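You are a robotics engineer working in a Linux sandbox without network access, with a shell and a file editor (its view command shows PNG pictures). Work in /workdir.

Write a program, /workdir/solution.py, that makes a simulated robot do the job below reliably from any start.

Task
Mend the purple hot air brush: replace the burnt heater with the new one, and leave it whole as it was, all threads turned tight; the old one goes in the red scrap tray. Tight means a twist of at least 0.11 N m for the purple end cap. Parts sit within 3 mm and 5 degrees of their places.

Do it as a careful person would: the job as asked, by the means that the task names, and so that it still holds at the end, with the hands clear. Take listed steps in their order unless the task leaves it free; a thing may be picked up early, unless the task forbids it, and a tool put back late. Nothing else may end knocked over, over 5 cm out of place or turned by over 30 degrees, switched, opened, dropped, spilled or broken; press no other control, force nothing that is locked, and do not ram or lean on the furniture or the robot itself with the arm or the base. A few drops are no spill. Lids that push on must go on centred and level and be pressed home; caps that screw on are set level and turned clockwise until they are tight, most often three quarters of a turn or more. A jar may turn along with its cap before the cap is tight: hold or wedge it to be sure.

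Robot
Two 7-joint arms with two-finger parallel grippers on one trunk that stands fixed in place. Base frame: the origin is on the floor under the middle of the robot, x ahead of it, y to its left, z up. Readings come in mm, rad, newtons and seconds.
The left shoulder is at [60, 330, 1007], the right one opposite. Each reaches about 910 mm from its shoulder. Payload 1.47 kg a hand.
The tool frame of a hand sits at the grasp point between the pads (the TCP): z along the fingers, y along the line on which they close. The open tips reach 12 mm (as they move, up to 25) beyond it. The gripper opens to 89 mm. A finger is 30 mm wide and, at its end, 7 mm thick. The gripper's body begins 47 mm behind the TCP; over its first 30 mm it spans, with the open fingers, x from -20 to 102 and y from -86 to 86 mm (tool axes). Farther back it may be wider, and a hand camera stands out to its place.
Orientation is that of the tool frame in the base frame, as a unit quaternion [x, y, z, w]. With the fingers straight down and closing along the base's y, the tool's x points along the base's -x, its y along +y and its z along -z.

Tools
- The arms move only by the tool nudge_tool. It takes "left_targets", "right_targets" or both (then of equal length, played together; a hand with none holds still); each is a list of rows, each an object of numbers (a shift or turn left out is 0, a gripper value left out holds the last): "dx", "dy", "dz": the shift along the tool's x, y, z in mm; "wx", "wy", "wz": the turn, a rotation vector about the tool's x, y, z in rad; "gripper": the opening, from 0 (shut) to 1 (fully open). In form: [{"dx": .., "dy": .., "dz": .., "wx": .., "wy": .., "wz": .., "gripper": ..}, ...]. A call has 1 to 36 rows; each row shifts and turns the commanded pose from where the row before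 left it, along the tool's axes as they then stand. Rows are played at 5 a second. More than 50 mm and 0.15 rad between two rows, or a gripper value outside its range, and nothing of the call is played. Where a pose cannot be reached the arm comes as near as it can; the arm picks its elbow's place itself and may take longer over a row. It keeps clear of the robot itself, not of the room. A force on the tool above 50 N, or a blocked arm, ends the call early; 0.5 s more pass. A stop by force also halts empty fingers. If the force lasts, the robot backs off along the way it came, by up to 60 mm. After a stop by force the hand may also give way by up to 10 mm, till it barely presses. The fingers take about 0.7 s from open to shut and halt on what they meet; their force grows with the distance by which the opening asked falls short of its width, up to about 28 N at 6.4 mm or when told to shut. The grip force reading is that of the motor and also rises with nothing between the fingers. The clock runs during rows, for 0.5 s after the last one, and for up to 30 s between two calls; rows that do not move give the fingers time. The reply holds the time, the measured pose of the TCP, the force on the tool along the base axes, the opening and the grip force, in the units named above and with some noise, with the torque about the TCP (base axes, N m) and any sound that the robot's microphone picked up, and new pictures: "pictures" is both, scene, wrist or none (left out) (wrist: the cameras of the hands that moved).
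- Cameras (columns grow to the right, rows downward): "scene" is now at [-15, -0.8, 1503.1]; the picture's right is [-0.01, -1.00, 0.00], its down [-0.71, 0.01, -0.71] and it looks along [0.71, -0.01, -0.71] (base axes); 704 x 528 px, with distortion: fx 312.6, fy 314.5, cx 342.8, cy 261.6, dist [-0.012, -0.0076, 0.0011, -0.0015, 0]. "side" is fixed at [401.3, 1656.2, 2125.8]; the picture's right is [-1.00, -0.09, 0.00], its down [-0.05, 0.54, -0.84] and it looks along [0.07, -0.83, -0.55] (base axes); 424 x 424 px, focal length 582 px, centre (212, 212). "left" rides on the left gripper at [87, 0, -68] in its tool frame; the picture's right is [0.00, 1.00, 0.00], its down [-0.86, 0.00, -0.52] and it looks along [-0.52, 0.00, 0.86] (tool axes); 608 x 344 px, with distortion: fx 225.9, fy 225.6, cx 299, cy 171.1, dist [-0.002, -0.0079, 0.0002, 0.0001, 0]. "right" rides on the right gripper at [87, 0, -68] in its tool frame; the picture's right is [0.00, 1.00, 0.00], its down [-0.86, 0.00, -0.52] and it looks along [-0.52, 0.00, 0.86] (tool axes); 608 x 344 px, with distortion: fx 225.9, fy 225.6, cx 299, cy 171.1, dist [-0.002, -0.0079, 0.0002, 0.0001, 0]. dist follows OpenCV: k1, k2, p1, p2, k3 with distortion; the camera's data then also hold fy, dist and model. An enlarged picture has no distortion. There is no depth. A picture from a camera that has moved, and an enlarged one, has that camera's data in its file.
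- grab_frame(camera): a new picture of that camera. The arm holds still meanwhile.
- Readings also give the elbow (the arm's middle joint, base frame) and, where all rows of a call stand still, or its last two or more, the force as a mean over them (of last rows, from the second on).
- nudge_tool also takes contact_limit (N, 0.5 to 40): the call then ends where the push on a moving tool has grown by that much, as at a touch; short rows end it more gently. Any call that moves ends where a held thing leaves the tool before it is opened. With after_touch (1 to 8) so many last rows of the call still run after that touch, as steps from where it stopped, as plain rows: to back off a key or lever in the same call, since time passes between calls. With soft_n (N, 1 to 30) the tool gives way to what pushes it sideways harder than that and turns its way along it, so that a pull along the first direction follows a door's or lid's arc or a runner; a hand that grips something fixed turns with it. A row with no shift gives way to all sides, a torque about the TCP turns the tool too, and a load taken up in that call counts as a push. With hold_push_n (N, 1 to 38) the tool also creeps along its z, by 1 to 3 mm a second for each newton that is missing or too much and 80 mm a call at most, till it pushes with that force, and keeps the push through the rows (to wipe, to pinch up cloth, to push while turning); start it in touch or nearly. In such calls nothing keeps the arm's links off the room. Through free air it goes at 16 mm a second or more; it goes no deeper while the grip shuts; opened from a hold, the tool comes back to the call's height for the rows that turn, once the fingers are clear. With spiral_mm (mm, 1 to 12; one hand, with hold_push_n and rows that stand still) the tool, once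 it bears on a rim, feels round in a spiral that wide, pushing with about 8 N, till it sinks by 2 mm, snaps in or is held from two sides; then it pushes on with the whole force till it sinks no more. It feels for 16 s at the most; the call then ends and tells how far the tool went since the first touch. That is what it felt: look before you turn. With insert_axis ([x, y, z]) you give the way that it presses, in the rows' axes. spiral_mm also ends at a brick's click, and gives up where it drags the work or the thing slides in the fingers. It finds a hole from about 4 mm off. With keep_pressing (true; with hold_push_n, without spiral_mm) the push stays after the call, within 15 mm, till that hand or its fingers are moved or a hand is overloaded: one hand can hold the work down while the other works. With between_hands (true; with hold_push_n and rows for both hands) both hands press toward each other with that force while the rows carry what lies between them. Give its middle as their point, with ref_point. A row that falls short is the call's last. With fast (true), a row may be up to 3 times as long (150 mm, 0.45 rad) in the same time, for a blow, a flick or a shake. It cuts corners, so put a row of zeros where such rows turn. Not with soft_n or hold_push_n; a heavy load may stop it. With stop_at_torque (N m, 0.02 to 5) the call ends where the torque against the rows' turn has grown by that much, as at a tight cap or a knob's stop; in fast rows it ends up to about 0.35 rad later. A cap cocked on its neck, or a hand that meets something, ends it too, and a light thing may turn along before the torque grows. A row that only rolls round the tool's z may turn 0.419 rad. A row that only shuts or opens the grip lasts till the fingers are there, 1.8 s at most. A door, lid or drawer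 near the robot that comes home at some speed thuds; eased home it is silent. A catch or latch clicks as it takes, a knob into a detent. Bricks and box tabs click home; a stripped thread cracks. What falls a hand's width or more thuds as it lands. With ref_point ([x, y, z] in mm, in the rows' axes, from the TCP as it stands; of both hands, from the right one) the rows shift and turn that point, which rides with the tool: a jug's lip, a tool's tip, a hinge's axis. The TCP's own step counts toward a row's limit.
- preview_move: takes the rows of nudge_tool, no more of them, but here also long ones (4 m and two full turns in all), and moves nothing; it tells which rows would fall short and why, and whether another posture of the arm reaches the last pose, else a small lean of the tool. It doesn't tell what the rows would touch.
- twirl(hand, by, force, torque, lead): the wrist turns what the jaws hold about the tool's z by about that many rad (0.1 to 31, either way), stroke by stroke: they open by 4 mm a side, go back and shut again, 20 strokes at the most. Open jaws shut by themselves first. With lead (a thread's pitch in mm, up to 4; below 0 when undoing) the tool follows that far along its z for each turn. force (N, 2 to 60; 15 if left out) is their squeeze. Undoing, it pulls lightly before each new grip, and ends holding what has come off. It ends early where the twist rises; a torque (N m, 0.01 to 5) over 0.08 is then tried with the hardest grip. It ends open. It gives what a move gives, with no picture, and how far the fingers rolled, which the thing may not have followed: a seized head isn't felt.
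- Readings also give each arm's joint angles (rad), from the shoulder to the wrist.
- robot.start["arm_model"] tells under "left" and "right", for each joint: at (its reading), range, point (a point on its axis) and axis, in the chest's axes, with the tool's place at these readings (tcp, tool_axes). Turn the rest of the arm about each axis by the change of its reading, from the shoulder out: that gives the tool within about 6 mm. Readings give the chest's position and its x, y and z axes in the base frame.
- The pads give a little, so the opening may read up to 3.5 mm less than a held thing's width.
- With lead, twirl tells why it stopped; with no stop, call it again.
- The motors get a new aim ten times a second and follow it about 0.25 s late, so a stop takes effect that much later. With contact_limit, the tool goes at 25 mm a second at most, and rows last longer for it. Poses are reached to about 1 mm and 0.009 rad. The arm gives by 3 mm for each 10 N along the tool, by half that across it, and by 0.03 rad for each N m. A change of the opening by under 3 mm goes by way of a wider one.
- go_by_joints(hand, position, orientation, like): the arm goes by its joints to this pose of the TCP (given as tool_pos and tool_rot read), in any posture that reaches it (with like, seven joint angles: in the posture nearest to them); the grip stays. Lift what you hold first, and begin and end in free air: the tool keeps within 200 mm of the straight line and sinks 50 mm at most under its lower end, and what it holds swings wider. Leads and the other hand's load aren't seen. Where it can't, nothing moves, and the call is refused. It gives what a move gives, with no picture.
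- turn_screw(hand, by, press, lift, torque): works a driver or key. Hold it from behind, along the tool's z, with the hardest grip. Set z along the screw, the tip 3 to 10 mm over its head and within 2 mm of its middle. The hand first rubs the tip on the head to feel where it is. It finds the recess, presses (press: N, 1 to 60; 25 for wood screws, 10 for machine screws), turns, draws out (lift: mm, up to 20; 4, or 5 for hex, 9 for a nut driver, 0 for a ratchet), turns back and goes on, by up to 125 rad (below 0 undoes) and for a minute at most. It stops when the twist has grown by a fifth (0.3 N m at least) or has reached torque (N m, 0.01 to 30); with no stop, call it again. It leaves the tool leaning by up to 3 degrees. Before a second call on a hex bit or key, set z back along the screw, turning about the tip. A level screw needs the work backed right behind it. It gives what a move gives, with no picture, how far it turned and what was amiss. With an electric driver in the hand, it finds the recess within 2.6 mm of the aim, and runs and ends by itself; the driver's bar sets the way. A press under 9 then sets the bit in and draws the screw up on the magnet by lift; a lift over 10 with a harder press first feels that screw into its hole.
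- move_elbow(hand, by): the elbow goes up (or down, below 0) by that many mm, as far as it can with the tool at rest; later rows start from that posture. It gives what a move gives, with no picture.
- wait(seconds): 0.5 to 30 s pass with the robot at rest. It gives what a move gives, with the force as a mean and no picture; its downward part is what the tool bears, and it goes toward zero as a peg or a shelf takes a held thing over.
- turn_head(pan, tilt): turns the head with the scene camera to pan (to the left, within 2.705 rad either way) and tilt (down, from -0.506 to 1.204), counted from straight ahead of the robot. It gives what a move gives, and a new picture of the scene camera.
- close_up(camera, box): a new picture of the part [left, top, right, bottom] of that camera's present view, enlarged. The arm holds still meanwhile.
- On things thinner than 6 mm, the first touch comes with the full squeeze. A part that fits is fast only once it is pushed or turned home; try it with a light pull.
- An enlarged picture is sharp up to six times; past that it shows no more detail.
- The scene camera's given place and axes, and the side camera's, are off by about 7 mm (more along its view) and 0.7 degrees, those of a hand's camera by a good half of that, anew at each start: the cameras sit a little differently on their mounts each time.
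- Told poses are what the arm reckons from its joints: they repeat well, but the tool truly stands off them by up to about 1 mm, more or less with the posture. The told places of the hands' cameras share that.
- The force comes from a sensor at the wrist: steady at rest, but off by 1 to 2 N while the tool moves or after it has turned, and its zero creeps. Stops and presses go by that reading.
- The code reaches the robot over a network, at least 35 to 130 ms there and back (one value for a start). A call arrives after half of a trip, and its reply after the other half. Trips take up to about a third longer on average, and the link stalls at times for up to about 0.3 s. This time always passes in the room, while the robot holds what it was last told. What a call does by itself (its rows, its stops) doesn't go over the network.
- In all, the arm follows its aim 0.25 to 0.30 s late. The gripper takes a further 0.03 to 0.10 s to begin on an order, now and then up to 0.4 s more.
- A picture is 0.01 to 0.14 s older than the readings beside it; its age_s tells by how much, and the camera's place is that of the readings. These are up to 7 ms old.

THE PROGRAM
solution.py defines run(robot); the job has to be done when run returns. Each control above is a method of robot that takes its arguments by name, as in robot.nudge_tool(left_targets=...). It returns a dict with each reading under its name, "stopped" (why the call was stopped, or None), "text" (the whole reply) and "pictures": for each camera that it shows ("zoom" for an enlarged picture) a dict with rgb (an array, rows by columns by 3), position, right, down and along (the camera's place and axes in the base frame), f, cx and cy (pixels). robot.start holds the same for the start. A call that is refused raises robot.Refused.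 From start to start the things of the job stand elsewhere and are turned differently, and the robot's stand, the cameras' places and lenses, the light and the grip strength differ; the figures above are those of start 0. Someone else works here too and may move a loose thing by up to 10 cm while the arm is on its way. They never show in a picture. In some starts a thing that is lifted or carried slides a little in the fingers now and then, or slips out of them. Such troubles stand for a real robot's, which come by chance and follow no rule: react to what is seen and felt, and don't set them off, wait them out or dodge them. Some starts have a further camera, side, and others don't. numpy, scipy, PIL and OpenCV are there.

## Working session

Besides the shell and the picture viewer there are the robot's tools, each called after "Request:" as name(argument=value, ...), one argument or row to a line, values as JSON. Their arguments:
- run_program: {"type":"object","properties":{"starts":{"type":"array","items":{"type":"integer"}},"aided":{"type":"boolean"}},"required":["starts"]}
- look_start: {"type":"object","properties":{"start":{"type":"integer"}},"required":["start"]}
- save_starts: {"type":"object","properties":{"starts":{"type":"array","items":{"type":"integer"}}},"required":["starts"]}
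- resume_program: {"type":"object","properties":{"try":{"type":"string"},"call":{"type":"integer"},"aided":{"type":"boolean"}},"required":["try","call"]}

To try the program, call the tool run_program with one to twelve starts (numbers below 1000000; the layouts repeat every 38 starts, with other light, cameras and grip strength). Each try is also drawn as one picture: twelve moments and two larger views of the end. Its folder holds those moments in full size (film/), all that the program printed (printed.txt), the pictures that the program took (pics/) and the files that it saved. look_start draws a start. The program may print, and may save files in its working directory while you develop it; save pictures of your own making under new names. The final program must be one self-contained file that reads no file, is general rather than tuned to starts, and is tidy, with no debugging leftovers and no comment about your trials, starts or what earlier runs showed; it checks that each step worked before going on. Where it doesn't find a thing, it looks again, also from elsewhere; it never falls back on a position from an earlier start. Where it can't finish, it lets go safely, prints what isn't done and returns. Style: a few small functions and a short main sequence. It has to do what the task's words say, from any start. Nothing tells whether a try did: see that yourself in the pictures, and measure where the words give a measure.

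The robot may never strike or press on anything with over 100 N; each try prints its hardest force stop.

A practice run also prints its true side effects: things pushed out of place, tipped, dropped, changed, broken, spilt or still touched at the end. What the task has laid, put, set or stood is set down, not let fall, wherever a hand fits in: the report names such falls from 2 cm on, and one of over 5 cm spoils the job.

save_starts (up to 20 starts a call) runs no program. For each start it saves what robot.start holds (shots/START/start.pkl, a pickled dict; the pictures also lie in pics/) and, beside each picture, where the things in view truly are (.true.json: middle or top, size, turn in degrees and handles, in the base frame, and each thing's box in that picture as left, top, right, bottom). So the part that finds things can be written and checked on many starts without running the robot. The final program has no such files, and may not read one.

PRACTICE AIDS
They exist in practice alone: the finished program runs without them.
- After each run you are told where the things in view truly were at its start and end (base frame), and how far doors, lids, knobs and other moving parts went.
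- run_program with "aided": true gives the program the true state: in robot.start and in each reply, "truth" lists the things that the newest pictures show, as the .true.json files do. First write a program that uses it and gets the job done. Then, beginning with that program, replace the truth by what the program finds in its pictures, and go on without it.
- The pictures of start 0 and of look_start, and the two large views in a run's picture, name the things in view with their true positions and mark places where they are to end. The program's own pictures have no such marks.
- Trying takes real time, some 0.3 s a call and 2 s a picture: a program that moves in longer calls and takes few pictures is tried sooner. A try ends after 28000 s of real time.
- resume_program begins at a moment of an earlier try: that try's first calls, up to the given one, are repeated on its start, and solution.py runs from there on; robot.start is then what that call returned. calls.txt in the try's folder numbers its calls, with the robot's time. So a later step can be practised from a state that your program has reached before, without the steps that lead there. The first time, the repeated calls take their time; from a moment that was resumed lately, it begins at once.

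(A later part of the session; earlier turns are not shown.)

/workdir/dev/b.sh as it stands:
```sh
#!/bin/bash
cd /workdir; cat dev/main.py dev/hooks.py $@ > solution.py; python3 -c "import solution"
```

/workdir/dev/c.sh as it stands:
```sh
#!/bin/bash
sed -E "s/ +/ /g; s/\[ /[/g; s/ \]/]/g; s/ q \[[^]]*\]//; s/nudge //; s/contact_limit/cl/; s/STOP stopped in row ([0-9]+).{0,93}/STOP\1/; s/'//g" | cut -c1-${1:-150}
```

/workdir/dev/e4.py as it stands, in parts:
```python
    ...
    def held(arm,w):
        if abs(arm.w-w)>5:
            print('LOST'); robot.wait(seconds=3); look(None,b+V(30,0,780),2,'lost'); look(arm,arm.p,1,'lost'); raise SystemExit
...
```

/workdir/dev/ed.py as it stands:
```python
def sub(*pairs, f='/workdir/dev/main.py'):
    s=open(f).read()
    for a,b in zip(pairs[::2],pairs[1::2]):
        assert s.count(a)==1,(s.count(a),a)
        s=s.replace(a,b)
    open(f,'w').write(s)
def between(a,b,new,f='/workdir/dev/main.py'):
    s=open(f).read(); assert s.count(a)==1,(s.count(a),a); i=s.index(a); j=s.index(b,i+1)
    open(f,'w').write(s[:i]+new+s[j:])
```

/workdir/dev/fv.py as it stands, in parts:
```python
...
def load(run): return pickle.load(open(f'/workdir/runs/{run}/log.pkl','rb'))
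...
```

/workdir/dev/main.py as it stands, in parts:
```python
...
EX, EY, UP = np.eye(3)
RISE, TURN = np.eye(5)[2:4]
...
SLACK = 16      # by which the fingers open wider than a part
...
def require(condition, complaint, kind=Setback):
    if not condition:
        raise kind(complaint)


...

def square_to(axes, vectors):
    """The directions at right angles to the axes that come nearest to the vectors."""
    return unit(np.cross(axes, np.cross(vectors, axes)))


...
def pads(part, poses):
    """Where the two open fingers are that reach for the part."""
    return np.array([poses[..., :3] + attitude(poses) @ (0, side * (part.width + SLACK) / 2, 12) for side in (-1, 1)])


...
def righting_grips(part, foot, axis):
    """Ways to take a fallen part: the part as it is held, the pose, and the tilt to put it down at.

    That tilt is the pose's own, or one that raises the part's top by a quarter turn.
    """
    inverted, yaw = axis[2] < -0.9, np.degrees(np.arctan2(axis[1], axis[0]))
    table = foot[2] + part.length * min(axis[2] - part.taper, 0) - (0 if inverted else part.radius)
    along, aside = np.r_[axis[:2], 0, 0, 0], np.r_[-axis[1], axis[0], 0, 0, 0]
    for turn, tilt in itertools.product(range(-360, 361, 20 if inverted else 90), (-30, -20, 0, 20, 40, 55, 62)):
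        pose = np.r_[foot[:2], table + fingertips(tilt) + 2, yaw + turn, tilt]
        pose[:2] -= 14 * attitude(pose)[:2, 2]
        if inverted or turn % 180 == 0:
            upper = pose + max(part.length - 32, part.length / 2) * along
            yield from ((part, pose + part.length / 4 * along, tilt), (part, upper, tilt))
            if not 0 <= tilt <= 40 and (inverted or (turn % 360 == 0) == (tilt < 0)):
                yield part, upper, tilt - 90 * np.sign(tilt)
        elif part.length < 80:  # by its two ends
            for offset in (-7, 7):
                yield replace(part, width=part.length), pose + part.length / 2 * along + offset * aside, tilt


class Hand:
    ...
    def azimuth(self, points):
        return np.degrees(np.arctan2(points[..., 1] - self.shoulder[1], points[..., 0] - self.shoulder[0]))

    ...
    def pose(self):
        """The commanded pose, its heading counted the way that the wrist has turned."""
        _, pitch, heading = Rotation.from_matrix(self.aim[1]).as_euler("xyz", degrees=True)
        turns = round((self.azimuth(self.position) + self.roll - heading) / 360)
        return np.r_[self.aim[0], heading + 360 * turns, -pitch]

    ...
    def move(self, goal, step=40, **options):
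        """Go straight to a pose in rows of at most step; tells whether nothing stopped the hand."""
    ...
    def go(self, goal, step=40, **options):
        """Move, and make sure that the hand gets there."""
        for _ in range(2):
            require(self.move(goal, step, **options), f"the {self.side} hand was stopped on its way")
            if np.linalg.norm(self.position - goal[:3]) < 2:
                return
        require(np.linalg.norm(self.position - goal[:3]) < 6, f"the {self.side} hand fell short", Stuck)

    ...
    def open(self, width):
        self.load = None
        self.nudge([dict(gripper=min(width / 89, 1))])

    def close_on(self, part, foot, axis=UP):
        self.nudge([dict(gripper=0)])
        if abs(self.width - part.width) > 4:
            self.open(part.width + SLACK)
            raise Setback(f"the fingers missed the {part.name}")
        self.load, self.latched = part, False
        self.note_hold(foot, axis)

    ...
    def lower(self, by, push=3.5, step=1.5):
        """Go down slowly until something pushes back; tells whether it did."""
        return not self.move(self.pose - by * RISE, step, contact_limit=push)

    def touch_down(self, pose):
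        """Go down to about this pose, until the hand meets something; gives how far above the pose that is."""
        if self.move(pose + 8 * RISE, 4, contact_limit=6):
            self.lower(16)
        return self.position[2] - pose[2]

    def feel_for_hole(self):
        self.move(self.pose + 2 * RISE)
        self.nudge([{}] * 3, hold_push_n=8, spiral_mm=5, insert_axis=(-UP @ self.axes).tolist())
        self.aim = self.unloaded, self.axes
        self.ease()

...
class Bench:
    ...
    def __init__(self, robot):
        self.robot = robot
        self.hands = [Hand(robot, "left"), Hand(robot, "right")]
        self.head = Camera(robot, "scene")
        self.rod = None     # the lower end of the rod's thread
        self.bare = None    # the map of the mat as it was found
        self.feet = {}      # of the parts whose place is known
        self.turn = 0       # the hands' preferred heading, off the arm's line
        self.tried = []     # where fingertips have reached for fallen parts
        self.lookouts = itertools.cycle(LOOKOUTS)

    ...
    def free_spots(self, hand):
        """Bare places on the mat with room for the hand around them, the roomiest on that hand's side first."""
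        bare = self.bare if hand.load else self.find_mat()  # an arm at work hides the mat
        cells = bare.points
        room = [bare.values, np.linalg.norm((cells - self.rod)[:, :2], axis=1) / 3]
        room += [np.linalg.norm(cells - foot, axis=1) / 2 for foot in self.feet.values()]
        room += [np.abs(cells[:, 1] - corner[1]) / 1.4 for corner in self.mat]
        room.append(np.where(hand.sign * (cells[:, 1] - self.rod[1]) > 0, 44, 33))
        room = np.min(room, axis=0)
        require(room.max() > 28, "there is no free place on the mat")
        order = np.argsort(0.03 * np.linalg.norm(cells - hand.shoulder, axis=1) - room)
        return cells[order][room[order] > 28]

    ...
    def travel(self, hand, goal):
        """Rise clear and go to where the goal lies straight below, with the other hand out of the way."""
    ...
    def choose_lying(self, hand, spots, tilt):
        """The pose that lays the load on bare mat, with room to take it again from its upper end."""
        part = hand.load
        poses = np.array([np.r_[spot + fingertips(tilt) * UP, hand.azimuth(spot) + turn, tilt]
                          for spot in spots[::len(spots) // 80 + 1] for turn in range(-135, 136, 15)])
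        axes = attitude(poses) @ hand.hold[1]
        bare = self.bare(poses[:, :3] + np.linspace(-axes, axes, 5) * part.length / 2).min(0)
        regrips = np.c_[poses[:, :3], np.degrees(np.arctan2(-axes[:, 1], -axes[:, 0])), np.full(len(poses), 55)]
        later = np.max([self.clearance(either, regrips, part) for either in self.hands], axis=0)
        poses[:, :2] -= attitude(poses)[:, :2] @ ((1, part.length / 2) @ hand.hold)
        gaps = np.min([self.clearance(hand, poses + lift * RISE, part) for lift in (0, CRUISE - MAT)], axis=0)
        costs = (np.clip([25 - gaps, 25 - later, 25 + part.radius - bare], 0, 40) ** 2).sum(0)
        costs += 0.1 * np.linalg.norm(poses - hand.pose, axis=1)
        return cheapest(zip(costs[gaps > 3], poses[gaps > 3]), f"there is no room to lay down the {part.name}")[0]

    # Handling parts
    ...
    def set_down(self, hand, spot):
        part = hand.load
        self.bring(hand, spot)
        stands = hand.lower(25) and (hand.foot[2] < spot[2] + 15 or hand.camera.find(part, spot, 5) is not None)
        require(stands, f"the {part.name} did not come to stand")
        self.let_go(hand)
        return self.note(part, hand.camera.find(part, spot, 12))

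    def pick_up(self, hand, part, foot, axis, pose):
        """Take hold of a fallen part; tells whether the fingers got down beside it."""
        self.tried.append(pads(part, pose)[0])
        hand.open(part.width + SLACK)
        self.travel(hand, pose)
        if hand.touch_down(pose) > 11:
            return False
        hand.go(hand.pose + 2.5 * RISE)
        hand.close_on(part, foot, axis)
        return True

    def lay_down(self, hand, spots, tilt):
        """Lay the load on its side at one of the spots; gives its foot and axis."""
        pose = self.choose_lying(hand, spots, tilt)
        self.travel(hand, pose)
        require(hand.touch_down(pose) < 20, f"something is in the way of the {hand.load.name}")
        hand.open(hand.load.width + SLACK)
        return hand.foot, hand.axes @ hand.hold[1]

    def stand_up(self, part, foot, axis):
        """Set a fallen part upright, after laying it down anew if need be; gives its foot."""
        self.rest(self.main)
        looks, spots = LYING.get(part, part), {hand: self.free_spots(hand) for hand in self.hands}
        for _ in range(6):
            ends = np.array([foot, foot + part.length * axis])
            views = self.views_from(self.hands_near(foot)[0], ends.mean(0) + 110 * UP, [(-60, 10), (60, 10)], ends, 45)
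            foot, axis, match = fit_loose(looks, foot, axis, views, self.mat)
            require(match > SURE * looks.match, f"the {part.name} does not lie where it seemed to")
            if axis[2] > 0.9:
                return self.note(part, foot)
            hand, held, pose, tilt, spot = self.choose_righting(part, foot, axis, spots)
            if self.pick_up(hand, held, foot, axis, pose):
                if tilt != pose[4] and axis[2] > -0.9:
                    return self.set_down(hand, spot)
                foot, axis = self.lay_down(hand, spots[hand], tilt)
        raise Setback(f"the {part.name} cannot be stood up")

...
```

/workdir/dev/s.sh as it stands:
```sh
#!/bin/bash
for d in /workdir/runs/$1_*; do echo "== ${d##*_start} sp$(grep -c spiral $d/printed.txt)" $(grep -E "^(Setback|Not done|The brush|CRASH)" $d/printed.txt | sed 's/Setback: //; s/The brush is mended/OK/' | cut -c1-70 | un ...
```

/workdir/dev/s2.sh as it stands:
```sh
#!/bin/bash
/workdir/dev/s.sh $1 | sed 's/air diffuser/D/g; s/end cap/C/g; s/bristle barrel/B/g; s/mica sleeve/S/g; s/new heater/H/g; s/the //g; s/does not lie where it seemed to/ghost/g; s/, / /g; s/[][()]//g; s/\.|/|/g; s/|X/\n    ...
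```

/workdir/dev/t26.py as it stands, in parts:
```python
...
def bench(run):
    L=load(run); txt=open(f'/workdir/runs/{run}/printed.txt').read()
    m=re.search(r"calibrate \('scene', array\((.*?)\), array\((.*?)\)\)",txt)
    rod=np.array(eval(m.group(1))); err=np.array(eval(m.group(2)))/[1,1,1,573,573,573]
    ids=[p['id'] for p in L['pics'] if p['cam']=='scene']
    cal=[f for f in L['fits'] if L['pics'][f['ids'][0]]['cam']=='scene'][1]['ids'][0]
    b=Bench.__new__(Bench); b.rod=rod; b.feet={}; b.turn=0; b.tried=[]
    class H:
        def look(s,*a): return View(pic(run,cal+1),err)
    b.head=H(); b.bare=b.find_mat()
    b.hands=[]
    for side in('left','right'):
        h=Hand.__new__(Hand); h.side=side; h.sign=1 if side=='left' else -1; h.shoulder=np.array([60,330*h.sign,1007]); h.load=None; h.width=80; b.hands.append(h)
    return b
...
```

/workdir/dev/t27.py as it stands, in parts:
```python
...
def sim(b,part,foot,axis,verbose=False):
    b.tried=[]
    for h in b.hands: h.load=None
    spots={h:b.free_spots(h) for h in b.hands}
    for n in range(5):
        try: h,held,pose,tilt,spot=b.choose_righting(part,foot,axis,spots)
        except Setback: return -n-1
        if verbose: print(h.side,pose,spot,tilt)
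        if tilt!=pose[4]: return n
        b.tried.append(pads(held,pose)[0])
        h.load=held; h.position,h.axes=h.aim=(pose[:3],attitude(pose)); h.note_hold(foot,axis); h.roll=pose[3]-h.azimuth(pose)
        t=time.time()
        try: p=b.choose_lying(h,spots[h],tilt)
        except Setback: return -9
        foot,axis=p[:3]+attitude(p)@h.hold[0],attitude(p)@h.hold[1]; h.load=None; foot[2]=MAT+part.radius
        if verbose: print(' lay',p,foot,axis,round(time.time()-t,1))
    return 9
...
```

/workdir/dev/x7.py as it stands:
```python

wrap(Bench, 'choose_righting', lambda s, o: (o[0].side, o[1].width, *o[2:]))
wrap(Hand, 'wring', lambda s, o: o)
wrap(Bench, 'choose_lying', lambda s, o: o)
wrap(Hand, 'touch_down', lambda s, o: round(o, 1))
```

```bash
cd /workdir/dev; cat > /tmp/e.py <<'E'
import sys; sys.path.insert(0,'/workdir/dev')
from ed import *
sub('''        regrips = np.c_[poses[:, :3], np.degrees(np.arctan2(-axes[:, 1], -axes[:, 0])), np.full(len(poses), 55)]
''','''        regrips = np.c_[poses[:, :3] + 0.3 * part.length * axes, bearing(-axes), np.full(len(poses), 55)]
''',
'''        costs += 0.1 * np.linalg.norm(poses - hand.pose, axis=1)
''','''        costs += 0.1 * np.linalg.norm(poses - hand.pose, axis=1)
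        costs += 500 * sum(np.linalg.norm(poses[:, :3] - pad, axis=1) < 60 for pad in self.tried)
''',
'''        pose = self.choose_lying(hand, spots, tilt)
        self.travel(hand, pose)
        require(hand.touch_down(pose) < 20, f"something is in the way of the {hand.load.name}")
        hand.open(hand.load.width + SLACK)
''','''        part, pose = hand.load, self.choose_lying(hand, spots, tilt)
        require(self.reach_down(hand, part, pose) < 20, f"something is in the way of the {part.name}")
        hand.open(part.width + SLACK)
''',
"# where fingertips have reached for fallen parts","# where fingers have reached down for or with a fallen part",
'''def square_to(''','''def bearing(vectors):
    return np.degrees(np.arctan2(vectors[..., 1], vectors[..., 0]))


def square_to(''',
"np.degrees(np.arctan2(points[..., 1] - self.shoulder[1], points[..., 0] - self.shoulder[0]))","bearing(points[..., :3] - self.shoulder)",
"np.degrees(np.arctan2(axis[1], axis[0]))","bearing(axis)",
'''            if self.pick_up(hand, held, foot, axis, pose):
                if tilt != pose[4] and axis[2] > -0.9:
                    return self.set_down(hand, spot)
                foot, axis = self.lay_down(hand, spots[hand], tilt)
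''','''            hand.open(held.width + SLACK)
            if self.reach_down(hand, held, pose) > 11:
                continue
            hand.go(hand.pose + 2.5 * RISE)
            hand.close_on(held, foot, axis)
            if tilt != pose[4] and axis[2] > -0.9:
                return self.set_down(hand, spot)
            foot, axis = self.lay_down(hand, spots[hand], tilt)
''',
'''        room += [np.linalg.norm(cells - foot, axis=1) / 2 for foot in self.feet.values()]
''','''        room += [np.linalg.norm(cells - place, axis=1) / 2 for place in (hand.position, *self.feet.values())]
''')
between('    def touch_down(','    def feel_for_hole','')
between('    def pick_up(','    def lay_down(','''    def reach_down(self, hand, part, pose):
        """Go down to about this pose until the hand meets something; gives how far above the pose that is."""
        self.tried.append(pads(part, pose)[0])
        self.travel(hand, pose)
        if hand.move(pose + 8 * RISE, 4, contact_limit=6):
            hand.lower(16)
        return hand.position[2] - pose[2]

''')
sub("h.load=None; h.width=80;","h.load=None; h.width=80; h.position=np.array([320,430*h.sign,1120.]);",f='/workdir/dev/t26.py')
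sub("    for h in b.hands: h.load=None\n    spots","    for h in b.hands: h.load=None; h.position=1200*UP\n    spots","        for h in b.hands: h.load=None\n","        for h in b.hands: h.load=None; h.position=1200*UP\n","        foot,axis=p[:3]","        b.tried.append(pads(held,p)[0]); foot,axis=p[:3]",f='/workdir/dev/t27.py')
E
python3 /tmp/e.py; sed -i "s/wrap(Hand, 'touch_down'/wrap(Bench, 'reach_down'/" x7.py x8.py; awk 'length>120' main.py; time OMP_NUM_THREADS=1 python3 t27.py | tail -12
```

```text
right [ 664.04 -157.85  788.95 -112.44    0.  ] [585.4 -97.7 762. ] 0
 lay [531.89 190.49 787.   166.53   0.  ] [598.03 174.66 785.55] [-0.97  0.23 -0.  ] 0.1
left [520.74 193.16 790.63 -13.47  55.  ] [481.4 214.3 762. ] -35
=> 1
036_start26 3 new heater [670. 139.] [ 41. 242.] 378 {'end': [-42.0, 192.0], 'bri': [42.0, 164.0], 'air': [106.0, 228.0], 'mic': [86.0, 84.0]}
036_start20 -1 air diffuser [519. -10.] [ 148. -252.] 300 {'end': [46.0, -148.0], 'bri': [90.0, -224.0]}
036_start24 3 new heater [620.  90.] [ 23. -74.] 18 {'end': [-42.0, 196.0], 'bri': [42.0, 224.0], 'air': [46.0, 136.0], 'mic': [126.0, 196.0]}
036_start460 3 mica sleeve [620. 140.] [ 43. -93.] 370 {'end': [-42.0, 192.0], 'bri': [42.0, 164.0], 'air': [106.0, 228.0]}
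036_start460 -1 mica sleeve [620. 140.] [ 69. 219.] 101 {'end': [-42.0, 192.0], 'bri': [42.0, 164.0], 'air': [106.0, 228.0]}
036_start460 -1 new heater [620. 140.] [ 59. 203.] 167 {'end': [-42.0, 192.0], 'bri': [42.0, 164.0], 'air': [106.0, 228.0], 'mic': [74.0, 92.0]}
036_start458 -1 new heater [620.  89.] [ -8. 236.] 89 {'end': [-38.0, 228.0], 'bri': [34.0, 176.0], 'air': [106.0, 228.0], 'mic': [122.0, 76.0]}
Counter({1: 99, 0: 82, -1: 4, 2: 4, 3: 3})
real	2m23.039s
user	4m32.738s
sys	0m3.628s
```

```bash
cd /workdir; cp dev/main.py dev/main_v11.py; dev/b.sh dev/x7.py
```

```text
(no output)
```

Request:
run_program(
  starts=[20,134,172,538,540,542,543,545,548,550,557,558],
)

```text
start 20: the program ran to its end; ended at 755 s after 413 calls; force stops 0; side effects: none; picture: runs/039_start20/film.png
truly, at the start (base frame, mm): bristle barrel middle [520.0, -10.0, 924.0], turned -90.0 degrees; new heater middle [457.0, -59.0, 800.0], turned 36.0 degrees; purple end cap middle [520.0, -10.0, 987.0], turned -90.0 degrees; scrap top [454.0, -220.0, 766.0], turned 20.0 degrees; red scrap tray middle [454.0, -220.0, 777.0], turned 20.0 degrees; purple brush handle middle [519.0, -10.0, 872.0], turned -90.0 degrees
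truly, at the end (base frame, mm): bristle barrel middle [519.0, -10.0, 930.0], turned -90.0 degrees; new heater middle [519.0, -10.0, 919.0], turned 56.0 degrees; purple end cap middle [519.0, -9.0, 993.0], turned 28.0 degrees; burnt heater middle [459.0, -219.0, 804.0], turned -93.0 degrees; scrap top [454.0, -220.0, 766.0], turned 20.0 degrees; red scrap tray middle [454.0, -220.0, 777.0], turned 20.0 degrees; wooden linen sorter middle [575.0, 485.0, 766.0], turned -90.0 degrees

start 134: the program ran to its end; ended at 771 s after 410 calls; force stops 0; side effects: none; picture: runs/039_start134/film.png
truly, at the start (base frame, mm): bristle barrel middle [520.0, -10.0, 924.0], turned -90.0 degrees; new heater middle [457.0, -59.0, 800.0], turned 36.0 degrees; purple end cap middle [520.0, -10.0, 987.0], turned -90.0 degrees; scrap top [454.0, -220.0, 766.0], turned 20.0 degrees
truly, at the end (base frame, mm): bristle barrel middle [519.0, -10.0, 931.0], turned -90.0 degrees; new heater middle [520.0, -10.0, 919.0], turned 61.0 degrees; purple end cap middle [519.0, -10.0, 993.0], turned 24.0 degrees; burnt heater middle [454.0, -226.0, 804.0], turned -100.0 degrees; scrap top [454.0, -220.0, 766.0], turned 20.0 degrees; red scrap tray middle [454.0, -220.0, 777.0], turned 20.0 degrees; wooden linen sorter middle [575.0, 485.0, 766.0], turned -90.0 degrees

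start 172: the program ran to its end; ended at 756 s after 417 calls; force stops 0; side effects: none; picture: runs/039_start172/film.png
truly, at the start (base frame, mm): bristle barrel middle [520.0, -10.0, 924.0], turned -90.0 degrees; new heater middle [457.0, -59.0, 800.0], turned 36.0 degrees; purple end cap middle [520.0, -10.0, 987.0], turned -90.0 degrees; scrap top [454.0, -220.0, 766.0], turned 20.0 degrees; purple brush handle middle [519.0, -10.0, 872.0], turned -90.0 degrees
truly, at the end (base frame, mm): bristle barrel middle [517.0, -9.0, 931.0], turned -89.0 degrees; new heater middle [518.0, -9.0, 919.0], turned 62.0 degrees; purple end cap middle [517.0, -8.0, 993.0], turned 27.0 degrees; burnt heater middle [456.0, -220.0, 804.0], turned -99.0 degrees; scrap top [454.0, -220.0, 766.0], turned 20.0 degrees; red scrap tray middle [454.0, -220.0, 777.0], turned 20.0 degrees; wooden linen sorter middle [575.0, 485.0, 766.0], turned -90.0 degrees

start 538: the program ran to its end; ended at 747 s after 416 calls; force stops 0; side effects: none; picture: runs/039_start538/film.png
truly, at the start (base frame, mm): bristle barrel middle [570.0, 40.0, 924.0], turned -90.0 degrees; new heater middle [595.0, -29.0, 800.0], turned -136.0 degrees; purple end cap middle [570.0, 40.0, 987.0], turned -90.0 degrees; scrap top [580.0, -184.0, 766.0], turned 160.0 degrees; red scrap tray middle [580.0, -184.0, 777.0], turned 160.0 degrees; purple brush handle middle [569.0, 40.0, 872.0], turned -90.0 degrees
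truly, at the end (base frame, mm): bristle barrel middle [568.0, 39.0, 931.0], turned -91.0 degrees; new heater middle [569.0, 39.0, 919.0], turned 145.0 degrees; purple end cap middle [568.0, 39.0, 993.0], turned 22.0 degrees; burnt heater middle [579.0, -187.0, 804.0], turned -170.0 degrees; scrap top [580.0, -184.0, 766.0], turned 160.0 degrees; brush leaflet middle [636.0, -503.0, 883.0], turned -87.0 degrees

start 540: the program ran to its end; ended at 783 s after 425 calls; force stops 0; side effects: none; picture: runs/039_start540/film.png
truly, at the start (base frame, mm): bristle barrel middle [570.0, 40.0, 924.0], turned -90.0 degrees; new heater middle [620.0, 9.0, 800.0], turned -170.0 degrees; purple end cap middle [570.0, 40.0, 987.0], turned -90.0 degrees; scrap top [675.0, -180.0, 766.0], turned -90.0 degrees; purple brush handle middle [569.0, 40.0, 872.0], turned -90.0 degrees
truly, at the end (base frame, mm): bristle barrel middle [571.0, 41.0, 930.0], turned -91.0 degrees; new heater middle [570.0, 40.0, 919.0], turned 164.0 degrees; purple end cap middle [571.0, 41.0, 993.0], turned 28.0 degrees; burnt heater middle [677.0, -180.0, 804.0], turned -167.0 degrees; scrap top [675.0, -180.0, 766.0], turned -90.0 degrees

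start 542: the program ran to its end; ended at 1060 s after 564 calls; force stops 0; side effects: none; picture: runs/039_start542/film.png
truly, at the start (base frame, mm): bristle barrel middle [520.0, 90.0, 924.0], turned -90.0 degrees; new heater middle [363.0, -8.0, 759.0], turned -73.0 degrees; purple end cap middle [520.0, 90.0, 987.0], turned -90.0 degrees; scrap top [625.0, -130.0, 766.0], turned -90.0 degrees; purple brush handle middle [519.0, 90.0, 872.0], turned -90.0 degrees
truly, at the end (base frame, mm): mica sleeve middle [521.0, 94.0, 920.0], turned -94.0 degrees; air diffuser middle [521.0, 94.0, 965.0], turned -72.0 degrees; bristle barrel middle [556.0, 153.0, 801.0], turned 23.0 degrees; new heater middle [478.0, 318.0, 800.0], turned 171.0 degrees; purple end cap middle [550.0, 266.0, 774.0], turned 43.0 degrees; scrap top [625.0, -130.0, 766.0], turned -90.0 degrees; brush leaflet middle [618.0, -470.0, 883.0], turned -103.0 degrees

start 543: the program ran to its end; ended at 762 s after 416 calls; force stops 0; side effects: none; picture: runs/039_start543/film.png
truly, at the start (base frame, mm): bristle barrel middle [670.0, 190.0, 924.0], turned -90.0 degrees; new heater middle [667.0, 258.0, 800.0], turned -45.0 degrees; purple end cap middle [670.0, 190.0, 987.0], turned -90.0 degrees; scrap top [775.0, -30.0, 766.0], turned -90.0 degrees
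truly, at the end (base frame, mm): bristle barrel middle [669.0, 191.0, 931.0], turned -90.0 degrees; new heater middle [670.0, 191.0, 919.0], turned -6.0 degrees; purple end cap middle [670.0, 191.0, 993.0], turned 24.0 degrees; burnt heater middle [776.0, -27.0, 804.0], turned -170.0 degrees; scrap top [775.0, -30.0, 766.0], turned -90.0 degrees

start 545: the program ran to its end; ended at 792 s after 417 calls; force stops 0; side effects: none; picture: runs/039_start545/film.png
truly, at the start (base frame, mm): bristle barrel middle [670.0, 90.0, 924.0], turned -90.0 degrees; new heater middle [717.0, 37.0, 800.0], turned -121.0 degrees; purple end cap middle [670.0, 90.0, 987.0], turned -90.0 degrees; scrap top [687.0, -125.0, 766.0], turned 131.0 degrees
truly, at the end (base frame, mm): bristle barrel middle [669.0, 89.0, 931.0], turned -75.0 degrees; new heater middle [669.0, 89.0, 919.0], turned 163.0 degrees; purple end cap middle [669.0, 89.0, 993.0], turned 23.0 degrees; burnt heater middle [687.0, -122.0, 804.0], turned -155.0 degrees; scrap top [687.0, -125.0, 766.0], turned 131.0 degrees

start 548: the program ran to its end; ended at 764 s after 413 calls; force stops 0; side effects: none; picture: runs/039_start548/film.png
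truly, at the start (base frame, mm): bristle barrel middle [520.0, 90.0, 924.0], turned -90.0 degrees; new heater middle [544.0, 157.0, 800.0], turned 63.0 degrees; purple end cap middle [520.0, 90.0, 987.0], turned -90.0 degrees; scrap top [601.0, -35.0, 766.0], turned 151.0 degrees; purple brush handle middle [519.0, 90.0, 872.0], turned -90.0 degrees
truly, at the end (base frame, mm): bristle barrel middle [522.0, 91.0, 931.0], turned -89.0 degrees; new heater middle [521.0, 90.0, 919.0], turned 87.0 degrees; purple end cap middle [522.0, 91.0, 993.0], turned 23.0 degrees; burnt heater middle [604.0, -29.0, 804.0], turned -126.0 degrees; scrap top [601.0, -35.0, 766.0], turned 151.0 degrees; brush leaflet middle [576.0, -510.0, 883.0], turned -97.0 degrees

start 550: the program ran to its end; ended at 765 s after 414 calls; force stops 0; side effects: none; picture: runs/039_start550/film.png
truly, at the start (base frame, mm): bristle barrel middle [570.0, 90.0, 924.0], turned -90.0 degrees; new heater middle [589.0, 22.0, 800.0], turned -138.0 degrees; purple end cap middle [570.0, 90.0, 987.0], turned -90.0 degrees; scrap top [675.0, -130.0, 766.0], turned -90.0 degrees; purple brush handle middle [569.0, 90.0, 872.0], turned -90.0 degrees
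truly, at the end (base frame, mm): bristle barrel middle [567.0, 90.0, 931.0], turned -90.0 degrees; new heater middle [568.0, 90.0, 919.0], turned 147.0 degrees; purple end cap middle [566.0, 90.0, 993.0], turned 24.0 degrees; burnt heater middle [676.0, -134.0, 804.0], turned 165.0 degrees; scrap top [675.0, -130.0, 766.0], turned -90.0 degrees

start 557: the program ran to its end; ended at 756 s after 418 calls; force stops 0; side effects: none; picture: runs/039_start557/film.png
truly, at the start (base frame, mm): bristle barrel middle [620.0, 90.0, 924.0], turned -90.0 degrees; new heater middle [701.0, 141.0, 800.0], turned 119.0 degrees; purple end cap middle [620.0, 90.0, 987.0], turned -90.0 degrees; scrap top [687.0, -16.0, 766.0], turned 92.0 degrees
truly, at the end (base frame, mm): bristle barrel middle [620.0, 92.0, 931.0], turned -84.0 degrees; new heater middle [621.0, 92.0, 919.0], turned 163.0 degrees; purple end cap middle [621.0, 92.0, 993.0], turned 19.0 degrees; burnt heater middle [690.0, -18.0, 804.0], turned -125.0 degrees; scrap top [687.0, -16.0, 766.0], turned 92.0 degrees; brush leaflet middle [668.0, -482.0, 883.0], turned -107.0 degrees

start 558: the program ran to its end; ended at 766 s after 413 calls; force stops 0; side effects: none; picture: runs/039_start558/film.png
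truly, at the start (base frame, mm): bristle barrel middle [670.0, 140.0, 924.0], turned -90.0 degrees; new heater middle [635.0, 207.0, 800.0], turned 164.0 degrees; purple end cap middle [670.0, 140.0, 987.0], turned -90.0 degrees; scrap top [775.0, -80.0, 766.0], turned -90.0 degrees
truly, at the end (base frame, mm): bristle barrel middle [670.0, 138.0, 931.0], turned -90.0 degrees; new heater middle [670.0, 139.0, 919.0], turned 163.0 degrees; purple end cap middle [670.0, 138.0, 993.0], turned 22.0 degrees; burnt heater middle [777.0, -84.0, 804.0], turned -179.0 degrees; scrap top [775.0, -80.0, 766.0], turned -90.0 degrees
```

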